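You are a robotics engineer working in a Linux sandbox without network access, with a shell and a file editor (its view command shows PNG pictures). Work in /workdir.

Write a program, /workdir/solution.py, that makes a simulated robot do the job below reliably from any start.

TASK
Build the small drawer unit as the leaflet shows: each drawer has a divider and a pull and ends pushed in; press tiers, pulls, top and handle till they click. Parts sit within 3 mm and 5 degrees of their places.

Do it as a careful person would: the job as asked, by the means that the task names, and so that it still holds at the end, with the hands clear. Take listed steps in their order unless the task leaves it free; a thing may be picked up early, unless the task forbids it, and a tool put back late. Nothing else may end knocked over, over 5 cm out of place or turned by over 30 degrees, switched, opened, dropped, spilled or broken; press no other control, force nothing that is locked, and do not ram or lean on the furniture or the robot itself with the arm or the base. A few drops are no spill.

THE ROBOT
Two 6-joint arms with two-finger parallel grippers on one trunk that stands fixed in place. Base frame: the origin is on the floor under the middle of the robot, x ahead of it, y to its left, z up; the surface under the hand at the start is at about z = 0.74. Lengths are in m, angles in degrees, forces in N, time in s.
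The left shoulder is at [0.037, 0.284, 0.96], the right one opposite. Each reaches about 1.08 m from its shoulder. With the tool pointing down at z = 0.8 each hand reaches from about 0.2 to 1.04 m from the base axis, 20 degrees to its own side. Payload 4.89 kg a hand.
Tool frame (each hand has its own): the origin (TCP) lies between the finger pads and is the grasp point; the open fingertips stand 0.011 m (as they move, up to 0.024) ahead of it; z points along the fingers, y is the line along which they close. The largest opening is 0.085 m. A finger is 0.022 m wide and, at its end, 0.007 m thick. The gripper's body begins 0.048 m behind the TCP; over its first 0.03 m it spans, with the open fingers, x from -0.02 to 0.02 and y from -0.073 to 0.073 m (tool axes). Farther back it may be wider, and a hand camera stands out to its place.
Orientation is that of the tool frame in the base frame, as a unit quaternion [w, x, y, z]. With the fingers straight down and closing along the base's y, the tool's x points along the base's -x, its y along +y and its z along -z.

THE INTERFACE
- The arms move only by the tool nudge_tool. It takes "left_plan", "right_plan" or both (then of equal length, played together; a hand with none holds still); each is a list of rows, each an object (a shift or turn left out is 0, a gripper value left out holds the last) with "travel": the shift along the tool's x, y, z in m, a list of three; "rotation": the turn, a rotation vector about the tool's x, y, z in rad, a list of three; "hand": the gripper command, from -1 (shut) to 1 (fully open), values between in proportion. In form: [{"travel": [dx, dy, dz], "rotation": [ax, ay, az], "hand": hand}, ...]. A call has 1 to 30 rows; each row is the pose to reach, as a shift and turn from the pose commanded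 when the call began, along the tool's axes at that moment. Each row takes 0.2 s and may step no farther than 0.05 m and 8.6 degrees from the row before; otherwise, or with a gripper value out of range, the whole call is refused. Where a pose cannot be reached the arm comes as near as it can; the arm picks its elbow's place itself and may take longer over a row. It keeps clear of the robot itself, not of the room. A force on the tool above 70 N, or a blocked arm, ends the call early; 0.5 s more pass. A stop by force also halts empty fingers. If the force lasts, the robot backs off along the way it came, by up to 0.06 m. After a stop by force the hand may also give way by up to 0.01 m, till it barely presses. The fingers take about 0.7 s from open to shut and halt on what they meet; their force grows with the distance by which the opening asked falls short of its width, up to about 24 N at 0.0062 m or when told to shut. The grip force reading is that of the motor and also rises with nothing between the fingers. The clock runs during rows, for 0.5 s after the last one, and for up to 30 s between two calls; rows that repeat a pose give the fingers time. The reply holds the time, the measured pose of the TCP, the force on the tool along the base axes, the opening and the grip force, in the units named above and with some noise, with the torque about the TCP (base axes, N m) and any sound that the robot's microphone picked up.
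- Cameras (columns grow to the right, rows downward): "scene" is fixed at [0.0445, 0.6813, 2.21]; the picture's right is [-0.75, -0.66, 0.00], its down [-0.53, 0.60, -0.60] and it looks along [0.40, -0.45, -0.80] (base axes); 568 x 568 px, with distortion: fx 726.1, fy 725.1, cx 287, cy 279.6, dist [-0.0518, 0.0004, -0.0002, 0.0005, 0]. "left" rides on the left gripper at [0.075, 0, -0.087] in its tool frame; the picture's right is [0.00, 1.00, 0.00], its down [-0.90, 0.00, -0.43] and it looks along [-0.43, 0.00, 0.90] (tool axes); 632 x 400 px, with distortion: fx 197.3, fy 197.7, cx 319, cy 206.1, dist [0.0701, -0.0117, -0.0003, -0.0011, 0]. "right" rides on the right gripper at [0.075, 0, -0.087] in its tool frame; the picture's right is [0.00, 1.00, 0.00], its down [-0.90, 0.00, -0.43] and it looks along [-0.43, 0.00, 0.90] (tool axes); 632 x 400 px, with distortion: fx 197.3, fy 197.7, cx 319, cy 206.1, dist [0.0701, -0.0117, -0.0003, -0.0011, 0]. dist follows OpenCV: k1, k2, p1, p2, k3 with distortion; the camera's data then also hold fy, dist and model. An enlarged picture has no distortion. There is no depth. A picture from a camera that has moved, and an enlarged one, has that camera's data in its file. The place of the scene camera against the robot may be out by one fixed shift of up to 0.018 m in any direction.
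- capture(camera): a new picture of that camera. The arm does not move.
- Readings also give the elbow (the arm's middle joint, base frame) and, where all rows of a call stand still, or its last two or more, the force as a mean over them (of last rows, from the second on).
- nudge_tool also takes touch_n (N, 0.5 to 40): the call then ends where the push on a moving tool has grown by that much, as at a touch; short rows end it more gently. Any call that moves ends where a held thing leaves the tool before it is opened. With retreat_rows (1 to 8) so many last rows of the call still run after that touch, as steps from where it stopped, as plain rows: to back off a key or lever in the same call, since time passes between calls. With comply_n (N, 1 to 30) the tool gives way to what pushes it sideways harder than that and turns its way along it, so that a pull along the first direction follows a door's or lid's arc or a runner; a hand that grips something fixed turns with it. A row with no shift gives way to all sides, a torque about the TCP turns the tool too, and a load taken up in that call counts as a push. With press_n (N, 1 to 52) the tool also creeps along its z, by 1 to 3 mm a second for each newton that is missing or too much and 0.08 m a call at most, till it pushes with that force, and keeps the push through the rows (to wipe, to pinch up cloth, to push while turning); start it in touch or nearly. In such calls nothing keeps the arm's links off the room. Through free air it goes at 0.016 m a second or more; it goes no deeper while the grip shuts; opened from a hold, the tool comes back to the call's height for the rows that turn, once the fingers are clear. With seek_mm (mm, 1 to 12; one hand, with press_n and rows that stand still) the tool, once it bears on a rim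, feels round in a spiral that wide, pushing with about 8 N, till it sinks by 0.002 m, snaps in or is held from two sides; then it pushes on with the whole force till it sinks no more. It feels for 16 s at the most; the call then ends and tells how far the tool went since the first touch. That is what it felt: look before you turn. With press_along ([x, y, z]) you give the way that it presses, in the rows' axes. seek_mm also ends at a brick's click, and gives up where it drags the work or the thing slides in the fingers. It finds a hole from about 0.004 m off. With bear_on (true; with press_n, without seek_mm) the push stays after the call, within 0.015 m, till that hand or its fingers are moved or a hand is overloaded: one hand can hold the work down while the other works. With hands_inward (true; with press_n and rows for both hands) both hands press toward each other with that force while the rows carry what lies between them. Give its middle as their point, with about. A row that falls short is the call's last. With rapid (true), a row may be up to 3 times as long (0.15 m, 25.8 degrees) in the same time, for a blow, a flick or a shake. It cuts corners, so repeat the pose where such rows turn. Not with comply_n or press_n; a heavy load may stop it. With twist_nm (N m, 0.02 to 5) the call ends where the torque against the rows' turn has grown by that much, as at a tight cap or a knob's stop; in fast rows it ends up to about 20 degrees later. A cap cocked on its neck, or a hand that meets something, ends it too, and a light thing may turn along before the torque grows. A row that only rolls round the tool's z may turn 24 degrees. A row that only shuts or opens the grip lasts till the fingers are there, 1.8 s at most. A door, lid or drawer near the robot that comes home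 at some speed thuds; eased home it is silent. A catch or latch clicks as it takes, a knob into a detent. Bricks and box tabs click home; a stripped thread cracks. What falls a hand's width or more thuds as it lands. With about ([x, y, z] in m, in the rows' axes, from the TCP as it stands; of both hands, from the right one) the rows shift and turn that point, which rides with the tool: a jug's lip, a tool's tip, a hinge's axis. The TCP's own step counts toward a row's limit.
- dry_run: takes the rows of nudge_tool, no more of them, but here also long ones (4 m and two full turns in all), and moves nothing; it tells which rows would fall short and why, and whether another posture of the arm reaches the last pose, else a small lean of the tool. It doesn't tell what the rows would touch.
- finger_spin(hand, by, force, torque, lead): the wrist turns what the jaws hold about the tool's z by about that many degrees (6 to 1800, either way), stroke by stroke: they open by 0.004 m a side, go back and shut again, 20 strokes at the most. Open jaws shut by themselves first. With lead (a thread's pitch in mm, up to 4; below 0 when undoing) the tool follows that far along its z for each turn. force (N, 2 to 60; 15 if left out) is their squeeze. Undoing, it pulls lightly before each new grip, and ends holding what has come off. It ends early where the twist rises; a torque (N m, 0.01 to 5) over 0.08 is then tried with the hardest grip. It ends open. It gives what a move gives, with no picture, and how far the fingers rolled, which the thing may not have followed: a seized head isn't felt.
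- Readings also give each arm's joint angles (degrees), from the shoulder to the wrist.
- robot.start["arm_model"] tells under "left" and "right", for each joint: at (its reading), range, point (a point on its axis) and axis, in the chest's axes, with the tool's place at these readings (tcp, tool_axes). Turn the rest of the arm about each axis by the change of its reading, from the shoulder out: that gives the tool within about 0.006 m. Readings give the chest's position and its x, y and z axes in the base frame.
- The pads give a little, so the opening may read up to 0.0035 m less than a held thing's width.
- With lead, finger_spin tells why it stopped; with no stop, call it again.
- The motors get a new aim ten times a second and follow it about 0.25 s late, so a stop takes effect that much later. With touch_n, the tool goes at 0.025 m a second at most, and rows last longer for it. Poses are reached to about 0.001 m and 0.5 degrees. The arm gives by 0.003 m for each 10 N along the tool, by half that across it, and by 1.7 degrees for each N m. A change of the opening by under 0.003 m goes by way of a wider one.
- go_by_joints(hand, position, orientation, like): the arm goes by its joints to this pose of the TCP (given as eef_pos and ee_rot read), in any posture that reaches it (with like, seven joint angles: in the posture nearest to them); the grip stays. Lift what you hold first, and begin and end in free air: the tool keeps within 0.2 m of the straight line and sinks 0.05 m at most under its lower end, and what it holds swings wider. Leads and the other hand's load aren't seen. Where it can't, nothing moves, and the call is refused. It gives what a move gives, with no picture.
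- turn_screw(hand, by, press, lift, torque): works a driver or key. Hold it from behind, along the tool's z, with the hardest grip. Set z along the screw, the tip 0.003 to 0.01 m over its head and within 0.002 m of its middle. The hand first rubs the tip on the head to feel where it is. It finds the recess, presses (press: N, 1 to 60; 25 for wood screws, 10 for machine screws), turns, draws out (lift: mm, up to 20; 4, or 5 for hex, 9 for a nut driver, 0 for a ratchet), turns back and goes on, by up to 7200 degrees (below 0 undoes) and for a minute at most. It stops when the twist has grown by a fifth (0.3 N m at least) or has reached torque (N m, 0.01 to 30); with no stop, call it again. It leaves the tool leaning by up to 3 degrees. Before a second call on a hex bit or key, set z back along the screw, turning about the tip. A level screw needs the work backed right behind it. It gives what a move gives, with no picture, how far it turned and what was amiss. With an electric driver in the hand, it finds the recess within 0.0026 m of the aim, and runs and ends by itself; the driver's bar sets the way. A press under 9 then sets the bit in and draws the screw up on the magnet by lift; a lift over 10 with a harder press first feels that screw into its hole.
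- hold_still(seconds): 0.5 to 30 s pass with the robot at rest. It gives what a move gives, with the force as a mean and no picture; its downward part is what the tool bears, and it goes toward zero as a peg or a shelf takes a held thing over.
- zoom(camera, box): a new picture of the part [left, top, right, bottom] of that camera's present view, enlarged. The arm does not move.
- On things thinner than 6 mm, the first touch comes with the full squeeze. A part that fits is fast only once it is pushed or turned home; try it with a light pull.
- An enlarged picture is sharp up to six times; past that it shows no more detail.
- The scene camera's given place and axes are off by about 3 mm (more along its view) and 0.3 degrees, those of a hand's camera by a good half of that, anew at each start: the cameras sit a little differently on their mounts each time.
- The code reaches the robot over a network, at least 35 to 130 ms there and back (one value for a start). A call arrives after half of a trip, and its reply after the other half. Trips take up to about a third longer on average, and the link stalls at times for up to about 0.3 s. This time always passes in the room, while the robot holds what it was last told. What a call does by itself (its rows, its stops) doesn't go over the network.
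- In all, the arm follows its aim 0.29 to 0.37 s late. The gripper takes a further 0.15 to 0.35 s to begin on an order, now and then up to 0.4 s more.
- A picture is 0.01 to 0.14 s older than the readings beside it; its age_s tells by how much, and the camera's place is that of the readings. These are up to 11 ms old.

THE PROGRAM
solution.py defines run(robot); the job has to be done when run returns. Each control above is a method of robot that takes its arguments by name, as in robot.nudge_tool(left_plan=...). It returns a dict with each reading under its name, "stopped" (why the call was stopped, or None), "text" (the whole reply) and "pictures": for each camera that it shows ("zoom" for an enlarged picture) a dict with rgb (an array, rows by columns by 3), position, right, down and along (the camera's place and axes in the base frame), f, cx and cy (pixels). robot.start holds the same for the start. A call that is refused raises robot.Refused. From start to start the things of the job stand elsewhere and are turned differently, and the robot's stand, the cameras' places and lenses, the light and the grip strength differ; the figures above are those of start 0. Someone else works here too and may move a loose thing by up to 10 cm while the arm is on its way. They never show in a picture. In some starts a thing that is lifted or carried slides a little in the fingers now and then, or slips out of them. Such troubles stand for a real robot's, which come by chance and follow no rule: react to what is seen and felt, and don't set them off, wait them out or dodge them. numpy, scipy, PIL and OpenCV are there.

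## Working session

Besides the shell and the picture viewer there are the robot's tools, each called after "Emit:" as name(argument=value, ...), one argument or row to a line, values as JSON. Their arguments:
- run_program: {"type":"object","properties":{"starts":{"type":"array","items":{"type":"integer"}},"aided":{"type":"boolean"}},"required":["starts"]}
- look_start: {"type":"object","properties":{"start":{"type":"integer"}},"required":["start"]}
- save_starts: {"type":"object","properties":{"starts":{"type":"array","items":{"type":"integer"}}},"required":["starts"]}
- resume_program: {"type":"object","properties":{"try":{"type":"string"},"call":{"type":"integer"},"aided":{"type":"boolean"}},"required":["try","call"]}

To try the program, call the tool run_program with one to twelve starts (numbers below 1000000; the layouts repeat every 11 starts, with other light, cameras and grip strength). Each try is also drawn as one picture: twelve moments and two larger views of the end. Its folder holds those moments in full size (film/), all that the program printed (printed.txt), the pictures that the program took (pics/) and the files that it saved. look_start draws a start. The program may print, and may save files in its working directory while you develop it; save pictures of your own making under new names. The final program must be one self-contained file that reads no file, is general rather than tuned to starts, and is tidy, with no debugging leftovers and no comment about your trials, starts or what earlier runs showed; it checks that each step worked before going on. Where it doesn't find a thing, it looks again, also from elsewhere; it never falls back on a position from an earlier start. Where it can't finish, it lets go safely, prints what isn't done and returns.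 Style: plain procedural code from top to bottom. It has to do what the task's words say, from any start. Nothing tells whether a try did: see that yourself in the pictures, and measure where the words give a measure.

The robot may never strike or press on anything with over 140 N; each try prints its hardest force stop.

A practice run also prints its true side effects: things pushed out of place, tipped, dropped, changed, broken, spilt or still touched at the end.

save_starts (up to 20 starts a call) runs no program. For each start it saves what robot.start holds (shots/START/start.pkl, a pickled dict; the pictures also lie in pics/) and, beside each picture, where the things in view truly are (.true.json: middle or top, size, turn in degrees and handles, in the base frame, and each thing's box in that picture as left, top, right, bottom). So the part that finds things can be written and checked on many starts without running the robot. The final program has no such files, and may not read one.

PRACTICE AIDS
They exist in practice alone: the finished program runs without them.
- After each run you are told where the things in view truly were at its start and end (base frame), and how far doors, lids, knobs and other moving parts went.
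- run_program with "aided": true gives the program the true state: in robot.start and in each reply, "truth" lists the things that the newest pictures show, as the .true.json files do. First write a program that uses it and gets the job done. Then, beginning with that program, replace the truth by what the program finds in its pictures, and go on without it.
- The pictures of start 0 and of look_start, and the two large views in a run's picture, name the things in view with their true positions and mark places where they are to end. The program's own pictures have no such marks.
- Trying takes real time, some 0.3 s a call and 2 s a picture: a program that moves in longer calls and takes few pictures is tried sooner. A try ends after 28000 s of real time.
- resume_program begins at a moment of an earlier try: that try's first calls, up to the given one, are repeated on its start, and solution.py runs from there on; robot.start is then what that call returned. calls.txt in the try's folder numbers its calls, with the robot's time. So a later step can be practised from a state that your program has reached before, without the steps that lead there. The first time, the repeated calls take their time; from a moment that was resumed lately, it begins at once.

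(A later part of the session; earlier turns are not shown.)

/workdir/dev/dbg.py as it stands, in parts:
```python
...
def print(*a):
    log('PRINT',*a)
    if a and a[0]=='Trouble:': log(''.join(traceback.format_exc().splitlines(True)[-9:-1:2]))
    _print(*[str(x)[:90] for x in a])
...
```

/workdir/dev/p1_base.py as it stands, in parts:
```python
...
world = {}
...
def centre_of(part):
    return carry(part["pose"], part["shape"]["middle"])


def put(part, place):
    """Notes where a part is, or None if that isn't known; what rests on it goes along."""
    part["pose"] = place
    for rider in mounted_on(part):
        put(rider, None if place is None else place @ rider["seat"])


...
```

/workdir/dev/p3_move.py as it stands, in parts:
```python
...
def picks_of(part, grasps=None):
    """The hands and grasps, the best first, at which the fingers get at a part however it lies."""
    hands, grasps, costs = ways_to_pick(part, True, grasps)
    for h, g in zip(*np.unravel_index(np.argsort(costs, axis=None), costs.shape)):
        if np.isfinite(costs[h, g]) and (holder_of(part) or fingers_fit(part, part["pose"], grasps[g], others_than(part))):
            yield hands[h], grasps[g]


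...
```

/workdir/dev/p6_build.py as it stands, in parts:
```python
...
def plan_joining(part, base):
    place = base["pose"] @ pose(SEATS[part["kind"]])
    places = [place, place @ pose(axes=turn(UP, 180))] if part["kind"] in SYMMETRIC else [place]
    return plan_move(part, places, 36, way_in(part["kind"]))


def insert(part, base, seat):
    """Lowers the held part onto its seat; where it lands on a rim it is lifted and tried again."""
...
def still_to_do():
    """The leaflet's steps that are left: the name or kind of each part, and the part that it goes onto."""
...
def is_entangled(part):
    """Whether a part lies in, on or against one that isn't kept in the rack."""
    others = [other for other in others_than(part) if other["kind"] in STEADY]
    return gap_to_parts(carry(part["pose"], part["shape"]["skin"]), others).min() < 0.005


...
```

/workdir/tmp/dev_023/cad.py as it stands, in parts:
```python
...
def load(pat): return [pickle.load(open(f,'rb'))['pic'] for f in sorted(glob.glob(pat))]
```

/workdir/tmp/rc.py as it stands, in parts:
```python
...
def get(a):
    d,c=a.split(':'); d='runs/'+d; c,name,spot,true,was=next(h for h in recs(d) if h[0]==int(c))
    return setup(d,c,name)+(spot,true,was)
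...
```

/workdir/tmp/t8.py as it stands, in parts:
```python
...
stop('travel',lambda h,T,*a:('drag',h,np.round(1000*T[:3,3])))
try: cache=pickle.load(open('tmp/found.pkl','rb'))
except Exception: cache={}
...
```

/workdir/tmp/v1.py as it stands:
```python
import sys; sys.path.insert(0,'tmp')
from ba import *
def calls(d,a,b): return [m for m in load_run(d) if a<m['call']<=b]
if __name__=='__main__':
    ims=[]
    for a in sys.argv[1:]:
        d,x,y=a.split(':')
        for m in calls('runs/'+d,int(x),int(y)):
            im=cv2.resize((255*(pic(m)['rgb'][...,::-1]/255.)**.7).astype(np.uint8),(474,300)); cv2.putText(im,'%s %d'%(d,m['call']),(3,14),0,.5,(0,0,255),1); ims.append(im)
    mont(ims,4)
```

```bash
cd /workdir && cat > tmp/t10.py <<'E'
import sys; sys.path.insert(0,'tmp')
from rc import *
cache=pickle.load(open('tmp/found.pkl','rb'))
a='024_start5:551'
part,far,close,spot,true,was=get(a)
T,b=cache[a]; part['astray']=True; put(part,T)
print(b, is_entangled(part), [(s[0],s[1] and s[1]['name']) for s in still_to_do()])
for p in world['parts']:
    if p['kind']=='divider': print(p['name'],p['placed'],p['astray'],p['base'] and p['base']['name'],None if p['pose'] is None else (np.round(centre_of(p)*1000),np.round(p['pose'][2,:3],2)))
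st=next(s for s in still_to_do() if s[0]=='divider')
for p in world['parts']:
    if p['kind']=='divider' and not p['placed'] and p['pose'] is not None:
        pl=plan_joining(p,st[1]); print(p['name'],pl and pl['cost'], len(list(itertools.islice(picks_of(p),5))))
E
python tmp/t10.py
```

```text
None False [('divider', 'drawer 2'), ('divider', 'drawer 1'), ('yellow tier', 'purple tier'), ('drawer', 'yellow tier'), ('pull', None), ('divider', None), ('top tray', 'yellow tier'), ('handle', 'top tray')]
divider 1 False False rack (array([841., 255., 760.]), array([0., 0., 1.]))
divider 2 False True None (array([861., 247., 757.]), array([0.  , 1.  , 0.01]))
divider 1 None 5
divider 2 None 0
```

Emit:
run_program(
  starts=[15,28,29,30,31,32,33,34,35,36,37,38],
)

```text
start 15: the program ran to its end; ended at 829 s after 345 calls; force stops 0; side effects: none; picture: runs/025_start15/film.png
truly, at the start (base frame, m): grey tier middle [0.915, -0.143, 0.765], turned -105.0 degrees; frosted drawer middle [0.705, -0.256, 0.758], turned -28.0 degrees; drawer divider middle [0.867, 0.235, 0.761], turned -105.0 degrees; frosted drawer middle [0.777, -0.422, 0.758], turned -6.0 degrees; drawer divider middle [0.901, 0.226, 0.761], turned -105.0 degrees; frosted drawer middle [0.915, -0.284, 0.758], turned -86.0 degrees; drawer divider middle [0.935, 0.217, 0.761], turned -105.0 degrees; purple tier middle [0.698, 0.131, 0.765], turned -22.0 degrees; yellow tier middle [0.692, -0.075, 0.765], turned 39.0 degrees; top tray middle [0.895, 0.028, 0.748], turned 173.0 degrees; carry handle middle [0.981, 0.22, 0.776], turned -136.0 degrees; drawer pull middle [1.066, -0.31, 0.749], turned -92.0 degrees; drawer pull middle [0.898, -0.397, 0.749], turned 56.0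 degrees; drawer pull middle [0.664, -0.466, 0.749], turned -36.0 degrees; yellow grass sprig middle [0.667, 0.453, 0.771], turned -90.0 degrees; thumb nut middle [0.667, 0.62, 0.75], turned 180.0 degrees
truly, at the end (base frame, m): grey tier middle [0.748, -0.03, 0.765], turned -90.0 degrees; frosted drawer middle [0.747, -0.031, 0.805], turned -90.0 degrees; frosted drawer middle [0.747, -0.031, 0.849], turned -90.0 degrees; frosted drawer middle [0.747, -0.03, 0.761], turned -90.0 degrees; purple tier middle [0.748, -0.03, 0.809], turned -90.0 degrees; yellow tier middle [0.748, -0.03, 0.853], turned -90.0 degrees; top tray middle [0.748, -0.03, 0.881], turned 90.0 degrees; carry handle middle [0.748, -0.03, 0.897], turned -90.0 degrees; drawer pull middle [0.677, -0.031, 0.814], turned -90.0 degrees; drawer pull middle [0.677, -0.031, 0.859], turned -91.0 degrees; drawer pull middle [0.677, -0.03, 0.77], turned -90.0 degrees; boxwood sprig middle [0.667, 0.387, 0.771], turned -90.0 degrees; yellow grass sprig middle [0.667, 0.453, 0.771], turned -90.0 degrees; boxwood sprig middle [0.721, 0.387, 0.771], turned -90.0 degrees; purple flower sprig middle [0.721, 0.453, 0.771], turned -90.0 degrees; yellow grass sprig middle [0.775, 0.387, 0.771], turned -90.0 degrees
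Trouble: the pull 3 is not where it was
Trouble: the right hand could not give way
Done.

start 28: the program ran to its end; ended at 1123 s after 490 calls; force stops 0; side effects: none; picture: runs/025_start28/film.png
truly, at the start (base frame, m): grey tier middle [0.883, -0.127, 0.765], turned -99.0 degrees; frosted drawer middle [0.708, -0.289, 0.758], turned -81.0 degrees; drawer divider middle [0.838, 0.203, 0.761], turned -80.0 degrees; frosted drawer middle [0.851, -0.435, 0.758], turned 81.0 degrees; drawer divider middle [0.873, 0.209, 0.761], turned -80.0 degrees; frosted drawer middle [0.923, -0.285, 0.758], turned -93.0 degrees; drawer divider middle [0.907, 0.215, 0.761], turned -80.0 degrees; purple tier middle [0.715, 0.07, 0.765], turned 73.0 degrees; yellow tier middle [0.702, -0.115, 0.765], turned 61.0 degrees; top tray middle [0.953, 0.031, 0.748], turned -95.0 degrees; carry handle middle [0.944, 0.221, 0.767], turned -80.0 degrees; drawer pull middle [0.996, -0.368, 0.749], turned 169.0 degrees; drawer pull middle [0.722, -0.445, 0.749], turned -28.0 degrees; drawer pull middle [0.661, -0.384, 0.749], turned 141.0 degrees; boxwood sprig middle [0.667, 0.387, 0.771], turned -90.0 degrees; boxwood sprig middle [0.721, 0.387, 0.771], turned -90.0 degrees
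truly, at the end (base frame, m): grey tier middle [0.758, 0.036, 0.765], turned -90.0 degrees; frosted drawer middle [0.757, 0.037, 0.805], turned -90.0 degrees; drawer divider middle [0.769, 0.037, 0.805], turned -90.0 degrees; frosted drawer middle [0.757, 0.037, 0.849], turned -90.0 degrees; drawer divider middle [0.769, 0.037, 0.849], turned -90.0 degrees; frosted drawer middle [0.757, 0.037, 0.761], turned -90.0 degrees; drawer divider middle [0.769, 0.037, 0.761], turned -90.0 degrees; purple tier middle [0.758, 0.036, 0.809], turned -90.0 degrees; yellow tier middle [0.758, 0.036, 0.853], turned -90.0 degrees; top tray middle [0.758, 0.036, 0.881], turned -90.0 degrees; carry handle middle [0.758, 0.036, 0.897], turned -90.0 degrees; drawer pull middle [0.687, 0.037, 0.859], turned -90.0 degrees; drawer pull middle [0.687, 0.037, 0.814], turned -91.0 degrees; drawer pull middle [0.687, 0.037, 0.77], turned -90.0 degrees; boxwood sprig middle [0.667, 0.387, 0.771], turned -90.0 degrees; yellow grass sprig middle [0.667, 0.453, 0.771], turned -90.0 degrees
Trouble: the purple tier met something above the table
Trouble: the purple tier met something above the table
Trouble: the grey tier is not seen in the fingers
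Trouble: the grey tier is not where it was
Trouble: the handle does not go onto its seat
Done.

start 29: the program ran to its end; ended at 618 s after 274 calls; force stops 0; side effects: none; picture: runs/025_start29/film.png
truly, at the start (base frame, m): grey tier middle [0.868, -0.141, 0.765], turned -90.0 degrees; frosted drawer middle [0.702, -0.116, 0.758], turned 92.0 degrees; drawer divider middle [0.866, 0.197, 0.761], turned -75.0 degrees; frosted drawer middle [0.699, -0.423, 0.758], turned -100.0 degrees; drawer divider middle [0.9, 0.206, 0.761], turned -75.0 degrees; frosted drawer middle [0.872, -0.3, 0.758], turned 84.0 degrees; drawer divider middle [0.934, 0.215, 0.761], turned -75.0 degrees; purple tier middle [0.709, 0.198, 0.765], turned -94.0 degrees; yellow tier middle [0.728, 0.04, 0.765], turned -86.0 degrees; top tray middle [0.908, 0.035, 0.748], turned 32.0 degrees; carry handle middle [0.969, 0.225, 0.767], turned -75.0 degrees; drawer pull middle [0.921, -0.388, 0.749], turned -170.0 degrees; drawer pull middle [0.715, -0.331, 0.749], turned -167.0 degrees; drawer pull middle [1.001, -0.216, 0.749], turned -104.0 degrees; boxwood sprig middle [0.667, 0.387, 0.771], turned -90.0 degrees
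truly, at the end (base frame, m): grey tier middle [0.746, 0.007, 0.765], turned -90.0 degrees; frosted drawer middle [0.744, 0.007, 0.805], turned -90.0 degrees; drawer divider middle [0.756, 0.008, 0.761], turned -90.0 degrees; frosted drawer middle [0.744, 0.007, 0.761], turned -90.0 degrees; drawer divider middle [0.756, 0.008, 0.805], turned -90.0 degrees; frosted drawer middle [0.744, 0.006, 0.849], turned -90.0 degrees; drawer divider middle [0.756, 0.006, 0.849], turned -90.0 degrees; purple tier middle [0.746, 0.007, 0.809], turned -90.0 degrees; yellow tier middle [0.746, 0.007, 0.853], turned -90.0 degrees; top tray middle [0.746, 0.007, 0.881], turned 90.0 degrees; carry handle middle [0.746, 0.007, 0.897], turned -90.0 degrees; drawer pull middle [0.674, 0.007, 0.814], turned -90.0 degrees; drawer pull middle [0.674, 0.007, 0.77], turned -90.0 degrees; drawer pull middle [0.675, 0.006, 0.859], turned -90.0 degrees; boxwood sprig middle [0.667, 0.387, 0.771], turned -90.0 degrees; yellow grass sprig middle [0.667, 0.453, 0.771], turned -90.0 degrees
Done.

start 30: the program ran to its end; ended at 575 s after 243 calls; force stops 0; side effects: none; picture: runs/025_start30/film.png
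truly, at the start (base frame, m): grey tier middle [0.896, -0.17, 0.765], turned -91.0 degrees; frosted drawer middle [0.737, -0.243, 0.758], turned 80.0 degrees; drawer divider middle [0.865, 0.135, 0.761], turned -99.0 degrees; frosted drawer middle [0.713, -0.485, 0.758], turned 174.0 degrees; drawer divider middle [0.9, 0.13, 0.761], turned -99.0 degrees; frosted drawer middle [0.952, -0.324, 0.758], turned 8.0 degrees; drawer divider middle [0.934, 0.124, 0.761], turned -99.0 degrees; purple tier middle [0.742, 0.206, 0.765], turned 113.0 degrees; yellow tier middle [0.754, -0.026, 0.765], turned 80.0 degrees; top tray middle [1.015, -0.015, 0.748], turned -5.0 degrees; carry handle middle [0.971, 0.119, 0.767], turned -99.0 degrees; drawer pull middle [0.875, -0.47, 0.749], turned 69.0 degrees; drawer pull middle [0.886, -0.524, 0.749], turned -125.0 degrees; drawer pull middle [0.85, -0.368, 0.749], turned 53.0 degrees; thumb nut middle [0.717, 0.57, 0.75], turned -180.0 degrees; yellow grass sprig middle [0.717, 0.403, 0.771], turned -90.0 degrees
truly, at the end (base frame, m): grey tier middle [0.795, -0.002, 0.765], turned -90.0 degrees; frosted drawer middle [0.794, -0.001, 0.805], turned -90.0 degrees; drawer divider middle [0.869, 0.134, 0.757], turned -99.0 degrees; frosted drawer middle [0.786, -0.001, 0.849], turned -90.0 degrees; purple tier middle [0.795, -0.002, 0.809], turned -90.0 degrees; yellow tier middle [0.795, -0.002, 0.853], turned -90.0 degrees; top tray middle [1.015, -0.015, 0.748], turned -5.0 degrees; carry handle middle [0.971, 0.119, 0.767], turned -99.0 degrees; drawer pull middle [0.724, -0.001, 0.814], turned -90.0 degrees; drawer pull middle [0.724, -0.001, 0.77], turned -90.0 degrees; drawer pull middle [0.85, -0.368, 0.749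], turned 53.0 degrees; beech parts holder middle [0.92, 0.127, 0.748], turned -98.0 degrees; boxwood sprig middle [0.771, 0.337, 0.771], turned -90.0 degrees; yellow grass sprig middle [0.825, 0.337, 0.771], turned -90.0 degrees; boxwood sprig middle [0.717, 0.337, 0.771], turned -90.0 degrees; yellow grass sprig middle [0.879, 0.337, 0.771], turned -90.0 degrees
Trouble: the right hand could not give way
CRASH

start 31: the program ran to its end; ended at 847 s after 372 calls; force stops 0; side effects: none; picture: runs/025_start31/film.png
truly, at the start (base frame, m): grey tier middle [0.873, -0.123, 0.765], turned -84.0 degrees; frosted drawer middle [0.668, -0.256, 0.758], turned 174.0 degrees; drawer divider middle [0.81, 0.227, 0.761], turned -79.0 degrees; frosted drawer middle [0.776, -0.412, 0.758], turned -114.0 degrees; drawer divider middle [0.844, 0.234, 0.761], turned -79.0 degrees; frosted drawer middle [0.947, -0.266, 0.758], turned -93.0 degrees; drawer divider middle [0.878, 0.241, 0.761], turned -79.0 degrees; purple tier middle [0.678, 0.179, 0.765], turned 26.0 degrees; yellow tier middle [0.688, -0.097, 0.765], turned 4.0 degrees; top tray middle [0.867, 0.05, 0.748], turned -151.0 degrees; carry handle middle [0.924, 0.238, 0.776], turned -100.0 degrees; drawer pull middle [1.123, -0.372, 0.749], turned 34.0 degrees; drawer pull middle [0.972, -0.398, 0.749], turned 47.0 degrees; drawer pull middle [0.844, -0.3, 0.749], turned -72.0 degrees; boxwood sprig middle [0.667, 0.387, 0.771], turned -90.0 degrees; boxwood sprig middle [0.721, 0.387, 0.771], turned -90.0 degrees
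truly, at the end (base frame, m): grey tier middle [0.739, -0.042, 0.765], turned -91.0 degrees; frosted drawer middle [0.737, -0.041, 0.849], turned -91.0 degrees; drawer divider middle [0.75, -0.041, 0.849], turned -91.0 degrees; frosted drawer middle [0.737, -0.043, 0.805], turned -91.0 degrees; drawer divider middle [0.749, -0.043, 0.805], turned -91.0 degrees; frosted drawer middle [0.737, -0.042, 0.761], turned -90.0 degrees; drawer divider middle [0.749, -0.041, 0.761], turned -90.0 degrees; purple tier middle [0.739, -0.042, 0.809], turned -91.0 degrees; yellow tier middle [0.739, -0.042, 0.853], turned -91.0 degrees; top tray middle [0.739, -0.042, 0.881], turned -91.0 degrees; carry handle middle [0.739, -0.042, 0.897], turned -91.0 degrees; drawer pull middle [0.668, -0.041, 0.859], turned -91.0 degrees; drawer pull middle [0.668, -0.042, 0.814], turned -91.0 degrees; drawer pull middle [0.667, -0.041, 0.77], turned -91.0 degrees; boxwood sprig middle [0.667, 0.387, 0.771], turned -90.0 degrees; yellow grass sprig middle [0.667, 0.453, 0.771], turned -90.0 degrees
Trouble: the right hand was stopped on its way: stopped in row 10 (right hand): the held thing left
Done.

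start 32: the program ran to its end; ended at 800 s after 347 calls; force stops 0; side effects: none; picture: runs/025_start32/film.png
truly, at the start (base frame, m): grey tier middle [0.866, -0.099, 0.765], turned -98.0 degrees; frosted drawer middle [0.69, -0.252, 0.758], turned -84.0 degrees; drawer divider middle [0.83, 0.212, 0.761], turned -95.0 degrees; frosted drawer middle [0.745, -0.392, 0.758], turned -168.0 degrees; drawer divider middle [0.865, 0.209, 0.761], turned -95.0 degrees; frosted drawer middle [0.903, -0.292, 0.758], turned 147.0 degrees; drawer divider middle [0.9, 0.206, 0.761], turned -95.0 degrees; purple tier middle [0.7, 0.127, 0.765], turned 111.0 degrees; yellow tier middle [0.69, -0.045, 0.765], turned 83.0 degrees; top tray middle [0.873, 0.062, 0.748], turned -95.0 degrees; carry handle middle [0.937, 0.203, 0.767], turned -95.0 degrees; drawer pull middle [0.693, -0.16, 0.749], turned 168.0 degrees; drawer pull middle [0.93, -0.434, 0.749], turned 172.0 degrees; drawer pull middle [1.024, -0.472, 0.749], turned -156.0 degrees; boxwood sprig middle [0.667, 0.387, 0.771], turned -90.0 degrees; boxwood sprig middle [0.721, 0.387, 0.771], turned -90.0 degrees
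truly, at the end (base frame, m): grey tier middle [0.728, -0.045, 0.765], turned -89.0 degrees; frosted drawer middle [0.727, -0.045, 0.761], turned -89.0 degrees; drawer divider middle [0.739, -0.044, 0.849], turned -89.0 degrees; frosted drawer middle [0.727, -0.045, 0.805], turned -89.0 degrees; drawer divider middle [0.739, -0.044, 0.761], turned -89.0 degrees; frosted drawer middle [0.727, -0.045, 0.849], turned -89.0 degrees; drawer divider middle [0.739, -0.044, 0.805], turned -89.0 degrees; purple tier middle [0.728, -0.045, 0.809], turned -89.0 degrees; yellow tier middle [0.728, -0.045, 0.853], turned -89.0 degrees; top tray middle [0.728, -0.045, 0.881], turned -89.0 degrees; carry handle middle [0.728, -0.045, 0.897], turned -89.0 degrees; drawer pull middle [0.657, -0.046, 0.859], turned -89.0 degrees; drawer pull middle [0.657, -0.046, 0.77], turned -89.0 degrees; drawer pull middle [0.657, -0.046, 0.814], turned -89.0 degrees; boxwood sprig middle [0.667, 0.387, 0.771], turned -90.0 degrees; yellow grass sprig middle [0.667, 0.453, 0.771], turned -90.0 degrees
Trouble: the grey tier is not where it was
Trouble: the pull 1 is not where it was
Done.

start 33: the program ran to its end; ended at 839 s after 355 calls; force stops 0; side effects: none; picture: runs/025_start33/film.png
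truly, at the start (base frame, m): grey tier middle [0.856, -0.133, 0.765], turned 89.0 degrees; frosted drawer middle [0.709, -0.208, 0.758], turned -89.0 degrees; drawer divider middle [0.822, 0.253, 0.761], turned -94.0 degrees; frosted drawer middle [0.731, -0.409, 0.758], turned -36.0 degrees; drawer divider middle [0.857, 0.25, 0.761], turned -94.0 degrees; frosted drawer middle [0.885, -0.324, 0.758], turned 175.0 degrees; drawer divider middle [0.892, 0.248, 0.761], turned -94.0 degrees; purple tier middle [0.699, 0.245, 0.765], turned 116.0 degrees; yellow tier middle [0.687, -0.035, 0.765], turned -18.0 degrees; top tray middle [0.879, 0.099, 0.748], turned 98.0 degrees; carry handle middle [0.929, 0.245, 0.767], turned -94.0 degrees; drawer pull middle [0.955, -0.478, 0.749], turned -18.0 degrees; drawer pull middle [0.968, -0.369, 0.749], turned -72.0 degrees; drawer pull middle [1.016, -0.222, 0.749], turned -178.0 degrees; boxwood sprig middle [0.667, 0.387, 0.771], turned -90.0 degrees; boxwood sprig middle [0.721, 0.387, 0.771], turned -90.0 degrees
truly, at the end (base frame, m): grey tier middle [0.754, -0.024, 0.765], turned -90.0 degrees; frosted drawer middle [0.753, -0.023, 0.761], turned -90.0 degrees; drawer divider middle [0.765, -0.023, 0.849], turned -90.0 degrees; frosted drawer middle [0.753, -0.024, 0.849], turned -90.0 degrees; drawer divider middle [0.765, -0.023, 0.761], turned -90.0 degrees; frosted drawer middle [0.753, -0.023, 0.805], turned -90.0 degrees; drawer divider middle [0.765, -0.023, 0.805], turned -90.0 degrees; purple tier middle [0.754, -0.024, 0.809], turned -90.0 degrees; yellow tier middle [0.754, -0.024, 0.853], turned -90.0 degrees; top tray middle [0.754, -0.024, 0.881], turned 90.0 degrees; carry handle middle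 [0.754, -0.024, 0.897], turned -90.0 degrees; drawer pull middle [0.683, -0.024, 0.77], turned -90.0 degrees; drawer pull middle [0.683, -0.024, 0.814], turned -90.0 degrees; drawer pull middle [0.683, -0.024, 0.859], turned -89.0 degrees; boxwood sprig middle [0.667, 0.387, 0.771], turned -90.0 degrees; yellow grass sprig middle [0.667, 0.453, 0.771], turned -90.0 degrees
Trouble: the yellow tier is not where it was
Trouble: the right hand was stopped on its way: stopped in row 10 (right hand): the held thing left
Done.

start 34: the program ran to its end; ended at 168 s after 61 calls; force stops 0; side effects: none; picture: runs/025_start34/film.png
truly, at the start (base frame, m): grey tier middle [0.909, -0.115, 0.765], turned -79.0 degrees; frosted drawer middle [0.718, -0.18, 0.758], turned -161.0 degrees; drawer divider middle [0.855, 0.232, 0.761], turned -76.0 degrees; frosted drawer middle [0.71, -0.41, 0.758], turned 78.0 degrees; drawer divider middle [0.889, 0.24, 0.761], turned -76.0 degrees; frosted drawer middle [0.934, -0.249, 0.758], turned -87.0 degrees; drawer divider middle [0.923, 0.249, 0.761], turned -76.0 degrees; purple tier middle [0.719, 0.232, 0.765], turned -52.0 degrees; yellow tier middle [0.711, 0.026, 0.765], turned -32.0 degrees; top tray middle [0.908, 0.062, 0.748], turned 25.0 degrees; carry handle middle [0.959, 0.257, 0.767], turned -76.0 degrees; drawer pull middle [0.923, -0.393, 0.749], turned 91.0 degrees; drawer pull middle [0.863, -0.435, 0.749], turned 165.0 degrees; drawer pull middle [0.991, -0.393, 0.749], turned -9.0 degrees; boxwood sprig middle [0.667, 0.387, 0.771], turned -90.0 degrees; boxwood sprig middle [0.721, 0.387, 0.771], turned -90.0 degrees
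truly, at the end (base frame, m): grey tier middle [0.742, -0.022, 0.765], turned -90.0 degrees; frosted drawer middle [0.718, -0.18, 0.758], turned -161.0 degrees; drawer divider middle [0.855, 0.232, 0.761], turned -76.0 degrees; frosted drawer middle [0.71, -0.41, 0.758], turned 78.0 degrees; drawer divider middle [0.889, 0.24, 0.761], turned -76.0 degrees; frosted drawer middle [0.721, -0.022, 0.761], turned -90.0 degrees; drawer divider middle [0.923, 0.249, 0.761], turned -76.0 degrees; purple tier middle [0.719, 0.232, 0.765], turned -52.0 degrees; yellow tier middle [1.049, 0.331, 0.765], turned -60.0 degrees; top tray middle [0.908, 0.062, 0.748], turned 25.0 degrees; carry handle middle [0.959, 0.257, 0.767], turned -76.0 degrees; drawer pull middle [0.923, -0.393, 0.749], turned 91.0 degrees; drawer pull middle [0.863, -0.435, 0.749], turned 165.0 degrees; drawer pull middle [0.991, -0.393, 0.749], turned -9.0 degrees; beech parts holder middle [0.908, 0.245, 0.748], turned -76.0 degrees; yellow grass sprig middle [0.775, 0.387, 0.771], turned -90.0 degrees
CRASH

start 35: the program ran to its end; ended at 641 s after 272 calls; force stops 0; side effects: none; picture: runs/025_start35/film.png
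truly, at the start (base frame, m): grey tier middle [0.803, -0.102, 0.765], turned 172.0 degrees; frosted drawer middle [0.752, -0.294, 0.758], turned 40.0 degrees; drawer divider middle [0.868, 0.234, 0.761], turned -83.0 degrees; frosted drawer middle [0.752, -0.448, 0.758], turned -74.0 degrees; drawer divider middle [0.903, 0.238, 0.761], turned -83.0 degrees; frosted drawer middle [0.964, -0.106, 0.758], turned 113.0 degrees; drawer divider middle [0.937, 0.242, 0.761], turned -83.0 degrees; purple tier middle [0.748, 0.268, 0.765], turned -168.0 degrees; yellow tier middle [0.778, 0.097, 0.765], turned -86.0 degrees; top tray middle [0.989, 0.061, 0.748], turned -100.0 degrees; carry handle middle [0.974, 0.247, 0.767], turned -83.0 degrees; drawer pull middle [0.879, -0.226, 0.749], turned 53.0 degrees; drawer pull middle [0.96, -0.258, 0.749], turned 125.0 degrees; drawer pull middle [0.866, -0.311, 0.749], turned 149.0 degrees; boxwood sprig middle [0.717, 0.387, 0.771], turned -90.0 degrees; boxwood sprig middle [0.771, 0.387, 0.771], turned -90.0 degrees
truly, at the end (base frame, m): grey tier middle [0.796, -0.044, 0.765], turned -91.0 degrees; frosted drawer middle [0.794, -0.043, 0.805], turned -91.0 degrees; drawer divider middle [0.806, -0.043, 0.805], turned -91.0 degrees; frosted drawer middle [0.794, -0.043, 0.761], turned -91.0 degrees; drawer divider middle [0.806, -0.043, 0.761], turned -91.0 degrees; frosted drawer middle [0.794, -0.044, 0.849], turned -91.0 degrees; drawer divider middle [0.806, -0.044, 0.849], turned -91.0 degrees; purple tier middle [0.796, -0.044, 0.809], turned -91.0 degrees; yellow tier middle [0.796, -0.044, 0.853], turned -91.0 degrees; top tray middle [0.796, -0.044, 0.881], turned -91.0 degrees; carry handle middle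 [0.796, -0.044, 0.897], turned -90.0 degrees; drawer pull middle [0.724, -0.042, 0.814], turned -91.0 degrees; drawer pull middle [0.725, -0.043, 0.859], turned -91.0 degrees; drawer pull middle [0.725, -0.042, 0.77], turned -91.0 degrees; boxwood sprig middle [0.717, 0.387, 0.771], turned -90.0 degrees; yellow grass sprig middle [0.717, 0.453, 0.771], turned -90.0 degrees
Done.

start 36: the program ran to its end; ended at 1133 s after 506 calls; force stops 0; side effects: none; picture: runs/025_start36/film.png
truly, at the start (base frame, m): grey tier middle [0.873, -0.08, 0.765], turned -99.0 degrees; frosted drawer middle [0.692, -0.124, 0.758], turned 155.0 degrees; drawer divider middle [0.822, 0.212, 0.761], turned -89.0 degrees; frosted drawer middle [0.879, -0.438, 0.758], turned 74.0 degrees; drawer divider middle [0.857, 0.212, 0.761], turned -89.0 degrees; frosted drawer middle [0.855, -0.294, 0.758], turned 87.0 degrees; drawer divider middle [0.892, 0.213, 0.761], turned -89.0 degrees; purple tier middle [0.71, 0.24, 0.765], turned 5.0 degrees; yellow tier middle [0.671, 0.056, 0.765], turned -15.0 degrees; top tray middle [0.852, 0.081, 0.748], turned 92.0 degrees; carry handle middle [0.929, 0.214, 0.767], turned -89.0 degrees; drawer pull middle [0.703, -0.417, 0.749], turned -56.0 degrees; drawer pull middle [0.726, -0.344, 0.749], turned -167.0 degrees; drawer pull middle [0.991, -0.318, 0.749], turned -114.0 degrees; boxwood sprig middle [0.667, 0.387, 0.771], turned -90.0 degrees; boxwood sprig middle [0.721, 0.387, 0.771], turned -90.0 degrees
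truly, at the end (base frame, m): grey tier middle [0.726, 0.026, 0.765], turned -91.0 degrees; frosted drawer middle [0.725, 0.027, 0.761], turned -91.0 degrees; drawer divider middle [0.737, 0.027, 0.761], turned -91.0 degrees; frosted drawer middle [0.725, 0.026, 0.849], turned -91.0 degrees; drawer divider middle [0.737, 0.026, 0.805], turned -91.0 degrees; frosted drawer middle [0.725, 0.026, 0.805], turned -91.0 degrees; drawer divider middle [0.737, 0.026, 0.849], turned -91.0 degrees; purple tier middle [0.726, 0.026, 0.809], turned -91.0 degrees; yellow tier middle [0.726, 0.026, 0.853], turned -91.0 degrees; top tray middle [0.726, 0.026, 0.881], turned 89.0 degrees; carry handle middle [0.726, 0.026, 0.897], turned -91.0 degrees; drawer pull middle [0.655, 0.027, 0.814], turned -91.0 degrees; drawer pull middle [0.655, 0.028, 0.77], turned -91.0 degrees; drawer pull middle [0.655, 0.027, 0.859], turned -91.0 degrees; boxwood sprig middle [0.667, 0.387, 0.771], turned -90.0 degrees; yellow grass sprig middle [0.667, 0.453, 0.771], turned -90.0 degrees
Trouble: the yellow tier could not be lifted
Trouble: the grey tier is not where it was
Trouble: the right hand was stopped on its way: stopped in row 13 (right hand): the held thing left
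Trouble: the top tray does not go onto its seat
Done.

start 37: the program ran to its end; ended at 937 s after 385 calls; force stops 0; side effects: none; picture: runs/025_start37/film.png
truly, at the start (base frame, m): grey tier middle [0.915, -0.142, 0.765], turned -105.0 degrees; frosted drawer middle [0.705, -0.255, 0.758], turned -28.0 degrees; drawer divider middle [0.867, 0.235, 0.761], turned -105.0 degrees; frosted drawer middle [0.777, -0.422, 0.758], turned -6.0 degrees; drawer divider middle [0.901, 0.226, 0.761], turned -105.0 degrees; frosted drawer middle [0.916, -0.283, 0.758], turned -86.0 degrees; drawer divider middle [0.935, 0.217, 0.761], turned -105.0 degrees; purple tier middle [0.698, 0.131, 0.765], turned -22.0 degrees; yellow tier middle [0.692, -0.075, 0.765], turned 39.0 degrees; top tray middle [0.895, 0.028, 0.748], turned 173.0 degrees; carry handle middle [0.981, 0.221, 0.776], turned -136.0 degrees; drawer pull middle [1.066, -0.31, 0.749], turned -92.0 degrees; drawer pull middle [0.898, -0.396, 0.749], turned 56.0 degrees; drawer pull middle [0.664, -0.466, 0.749], turned -36.0 degrees; boxwood sprig middle [0.667, 0.387, 0.771], turned -90.0 degrees; boxwood sprig middle [0.721, 0.387, 0.771], turned -90.0 degrees
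truly, at the end (base frame, m): grey tier middle [0.778, -0.033, 0.765], turned -91.0 degrees; frosted drawer middle [0.776, -0.033, 0.805], turned -91.0 degrees; drawer divider middle [0.788, -0.032, 0.805], turned -91.0 degrees; frosted drawer middle [0.776, -0.033, 0.849], turned -91.0 degrees; drawer divider middle [0.788, -0.034, 0.761], turned -91.0 degrees; frosted drawer middle [0.776, -0.034, 0.761], turned -91.0 degrees; drawer divider middle [0.788, -0.034, 0.849], turned -91.0 degrees; purple tier middle [0.778, -0.033, 0.809], turned -91.0 degrees; yellow tier middle [0.778, -0.033, 0.853], turned -91.0 degrees; top tray middle [0.778, -0.033, 0.881], turned -91.0 degrees; carry handle middle [0.778, -0.033, 0.897], turned -91.0 degrees; drawer pull middle [0.707, -0.032, 0.859], turned -92.0 degrees; drawer pull middle [0.706, -0.032, 0.814], turned -91.0 degrees; drawer pull middle [0.707, -0.032, 0.77], turned -91.0 degrees; boxwood sprig middle [0.667, 0.387, 0.771], turned -90.0 degrees; yellow grass sprig middle [0.667, 0.453, 0.771], turned -90.0 degrees
Done.

start 38: the program ran to its end; ended at 856 s after 393 calls; force stops 0; side effects: none; picture: runs/025_start38/film.png
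truly, at the start (base frame, m): grey tier middle [0.701, -0.099, 0.765], turned -75.0 degrees; frosted drawer middle [0.689, -0.264, 0.758], turned -91.0 degrees; drawer divider middle [0.841, 0.255, 0.761], turned -109.0 degrees; frosted drawer middle [0.73, -0.409, 0.758], turned -93.0 degrees; drawer divider middle [0.874, 0.243, 0.761], turned -109.0 degrees; frosted drawer middle [0.922, -0.136, 0.758], turned -104.0 degrees; drawer divider middle [0.907, 0.232, 0.761], turned -109.0 degrees; purple tier middle [0.702, 0.262, 0.765], turned 124.0 degrees; yellow tier middle [0.711, 0.077, 0.765], turned -88.0 degrees; top tray middle [0.917, 0.053, 0.748], turned 27.0 degrees; carry handle middle [0.942, 0.22, 0.767], turned -109.0 degrees; drawer pull middle [0.857, -0.347, 0.749], turned -113.0 degrees; drawer pull middle [0.986, -0.263, 0.749], turned 68.0 degrees; drawer pull middle [0.897, -0.283, 0.749], turned -148.0 degrees; boxwood sprig middle [0.667, 0.387, 0.771], turned -90.0 degrees; boxwood sprig middle [0.721, 0.387, 0.771], turned -90.0 degrees
truly, at the end (base frame, m): grey tier middle [0.743, -0.061, 0.765], turned -90.0 degrees; frosted drawer middle [0.742, -0.061, 0.761], turned -90.0 degrees; drawer divider middle [0.754, -0.061, 0.849], turned -90.0 degrees; frosted drawer middle [0.742, -0.061, 0.805], turned -90.0 degrees; drawer divider middle [0.754, -0.061, 0.805], turned -90.0 degrees; frosted drawer middle [0.742, -0.061, 0.849], turned -90.0 degrees; drawer divider middle [0.753, -0.062, 0.761], turned -90.0 degrees; purple tier middle [0.743, -0.061, 0.809], turned -90.0 degrees; yellow tier middle [0.743, -0.061, 0.853], turned -90.0 degrees; top tray middle [0.743, -0.061, 0.881], turned 90.0 degrees; carry handle middle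 [0.743, -0.061, 0.897], turned -90.0 degrees; drawer pull middle [0.672, -0.061, 0.77], turned -91.0 degrees; drawer pull middle [0.672, -0.061, 0.859], turned -90.0 degrees; drawer pull middle [0.672, -0.061, 0.814], turned -90.0 degrees; boxwood sprig middle [0.667, 0.387, 0.771], turned -90.0 degrees; yellow grass sprig middle [0.667, 0.453, 0.771], turned -90.0 degrees
Trouble: the right hand was stopped on its way: stopped in row 11 (right hand): the held thing left
Trouble: the handle does not go onto its seat
Done.
```

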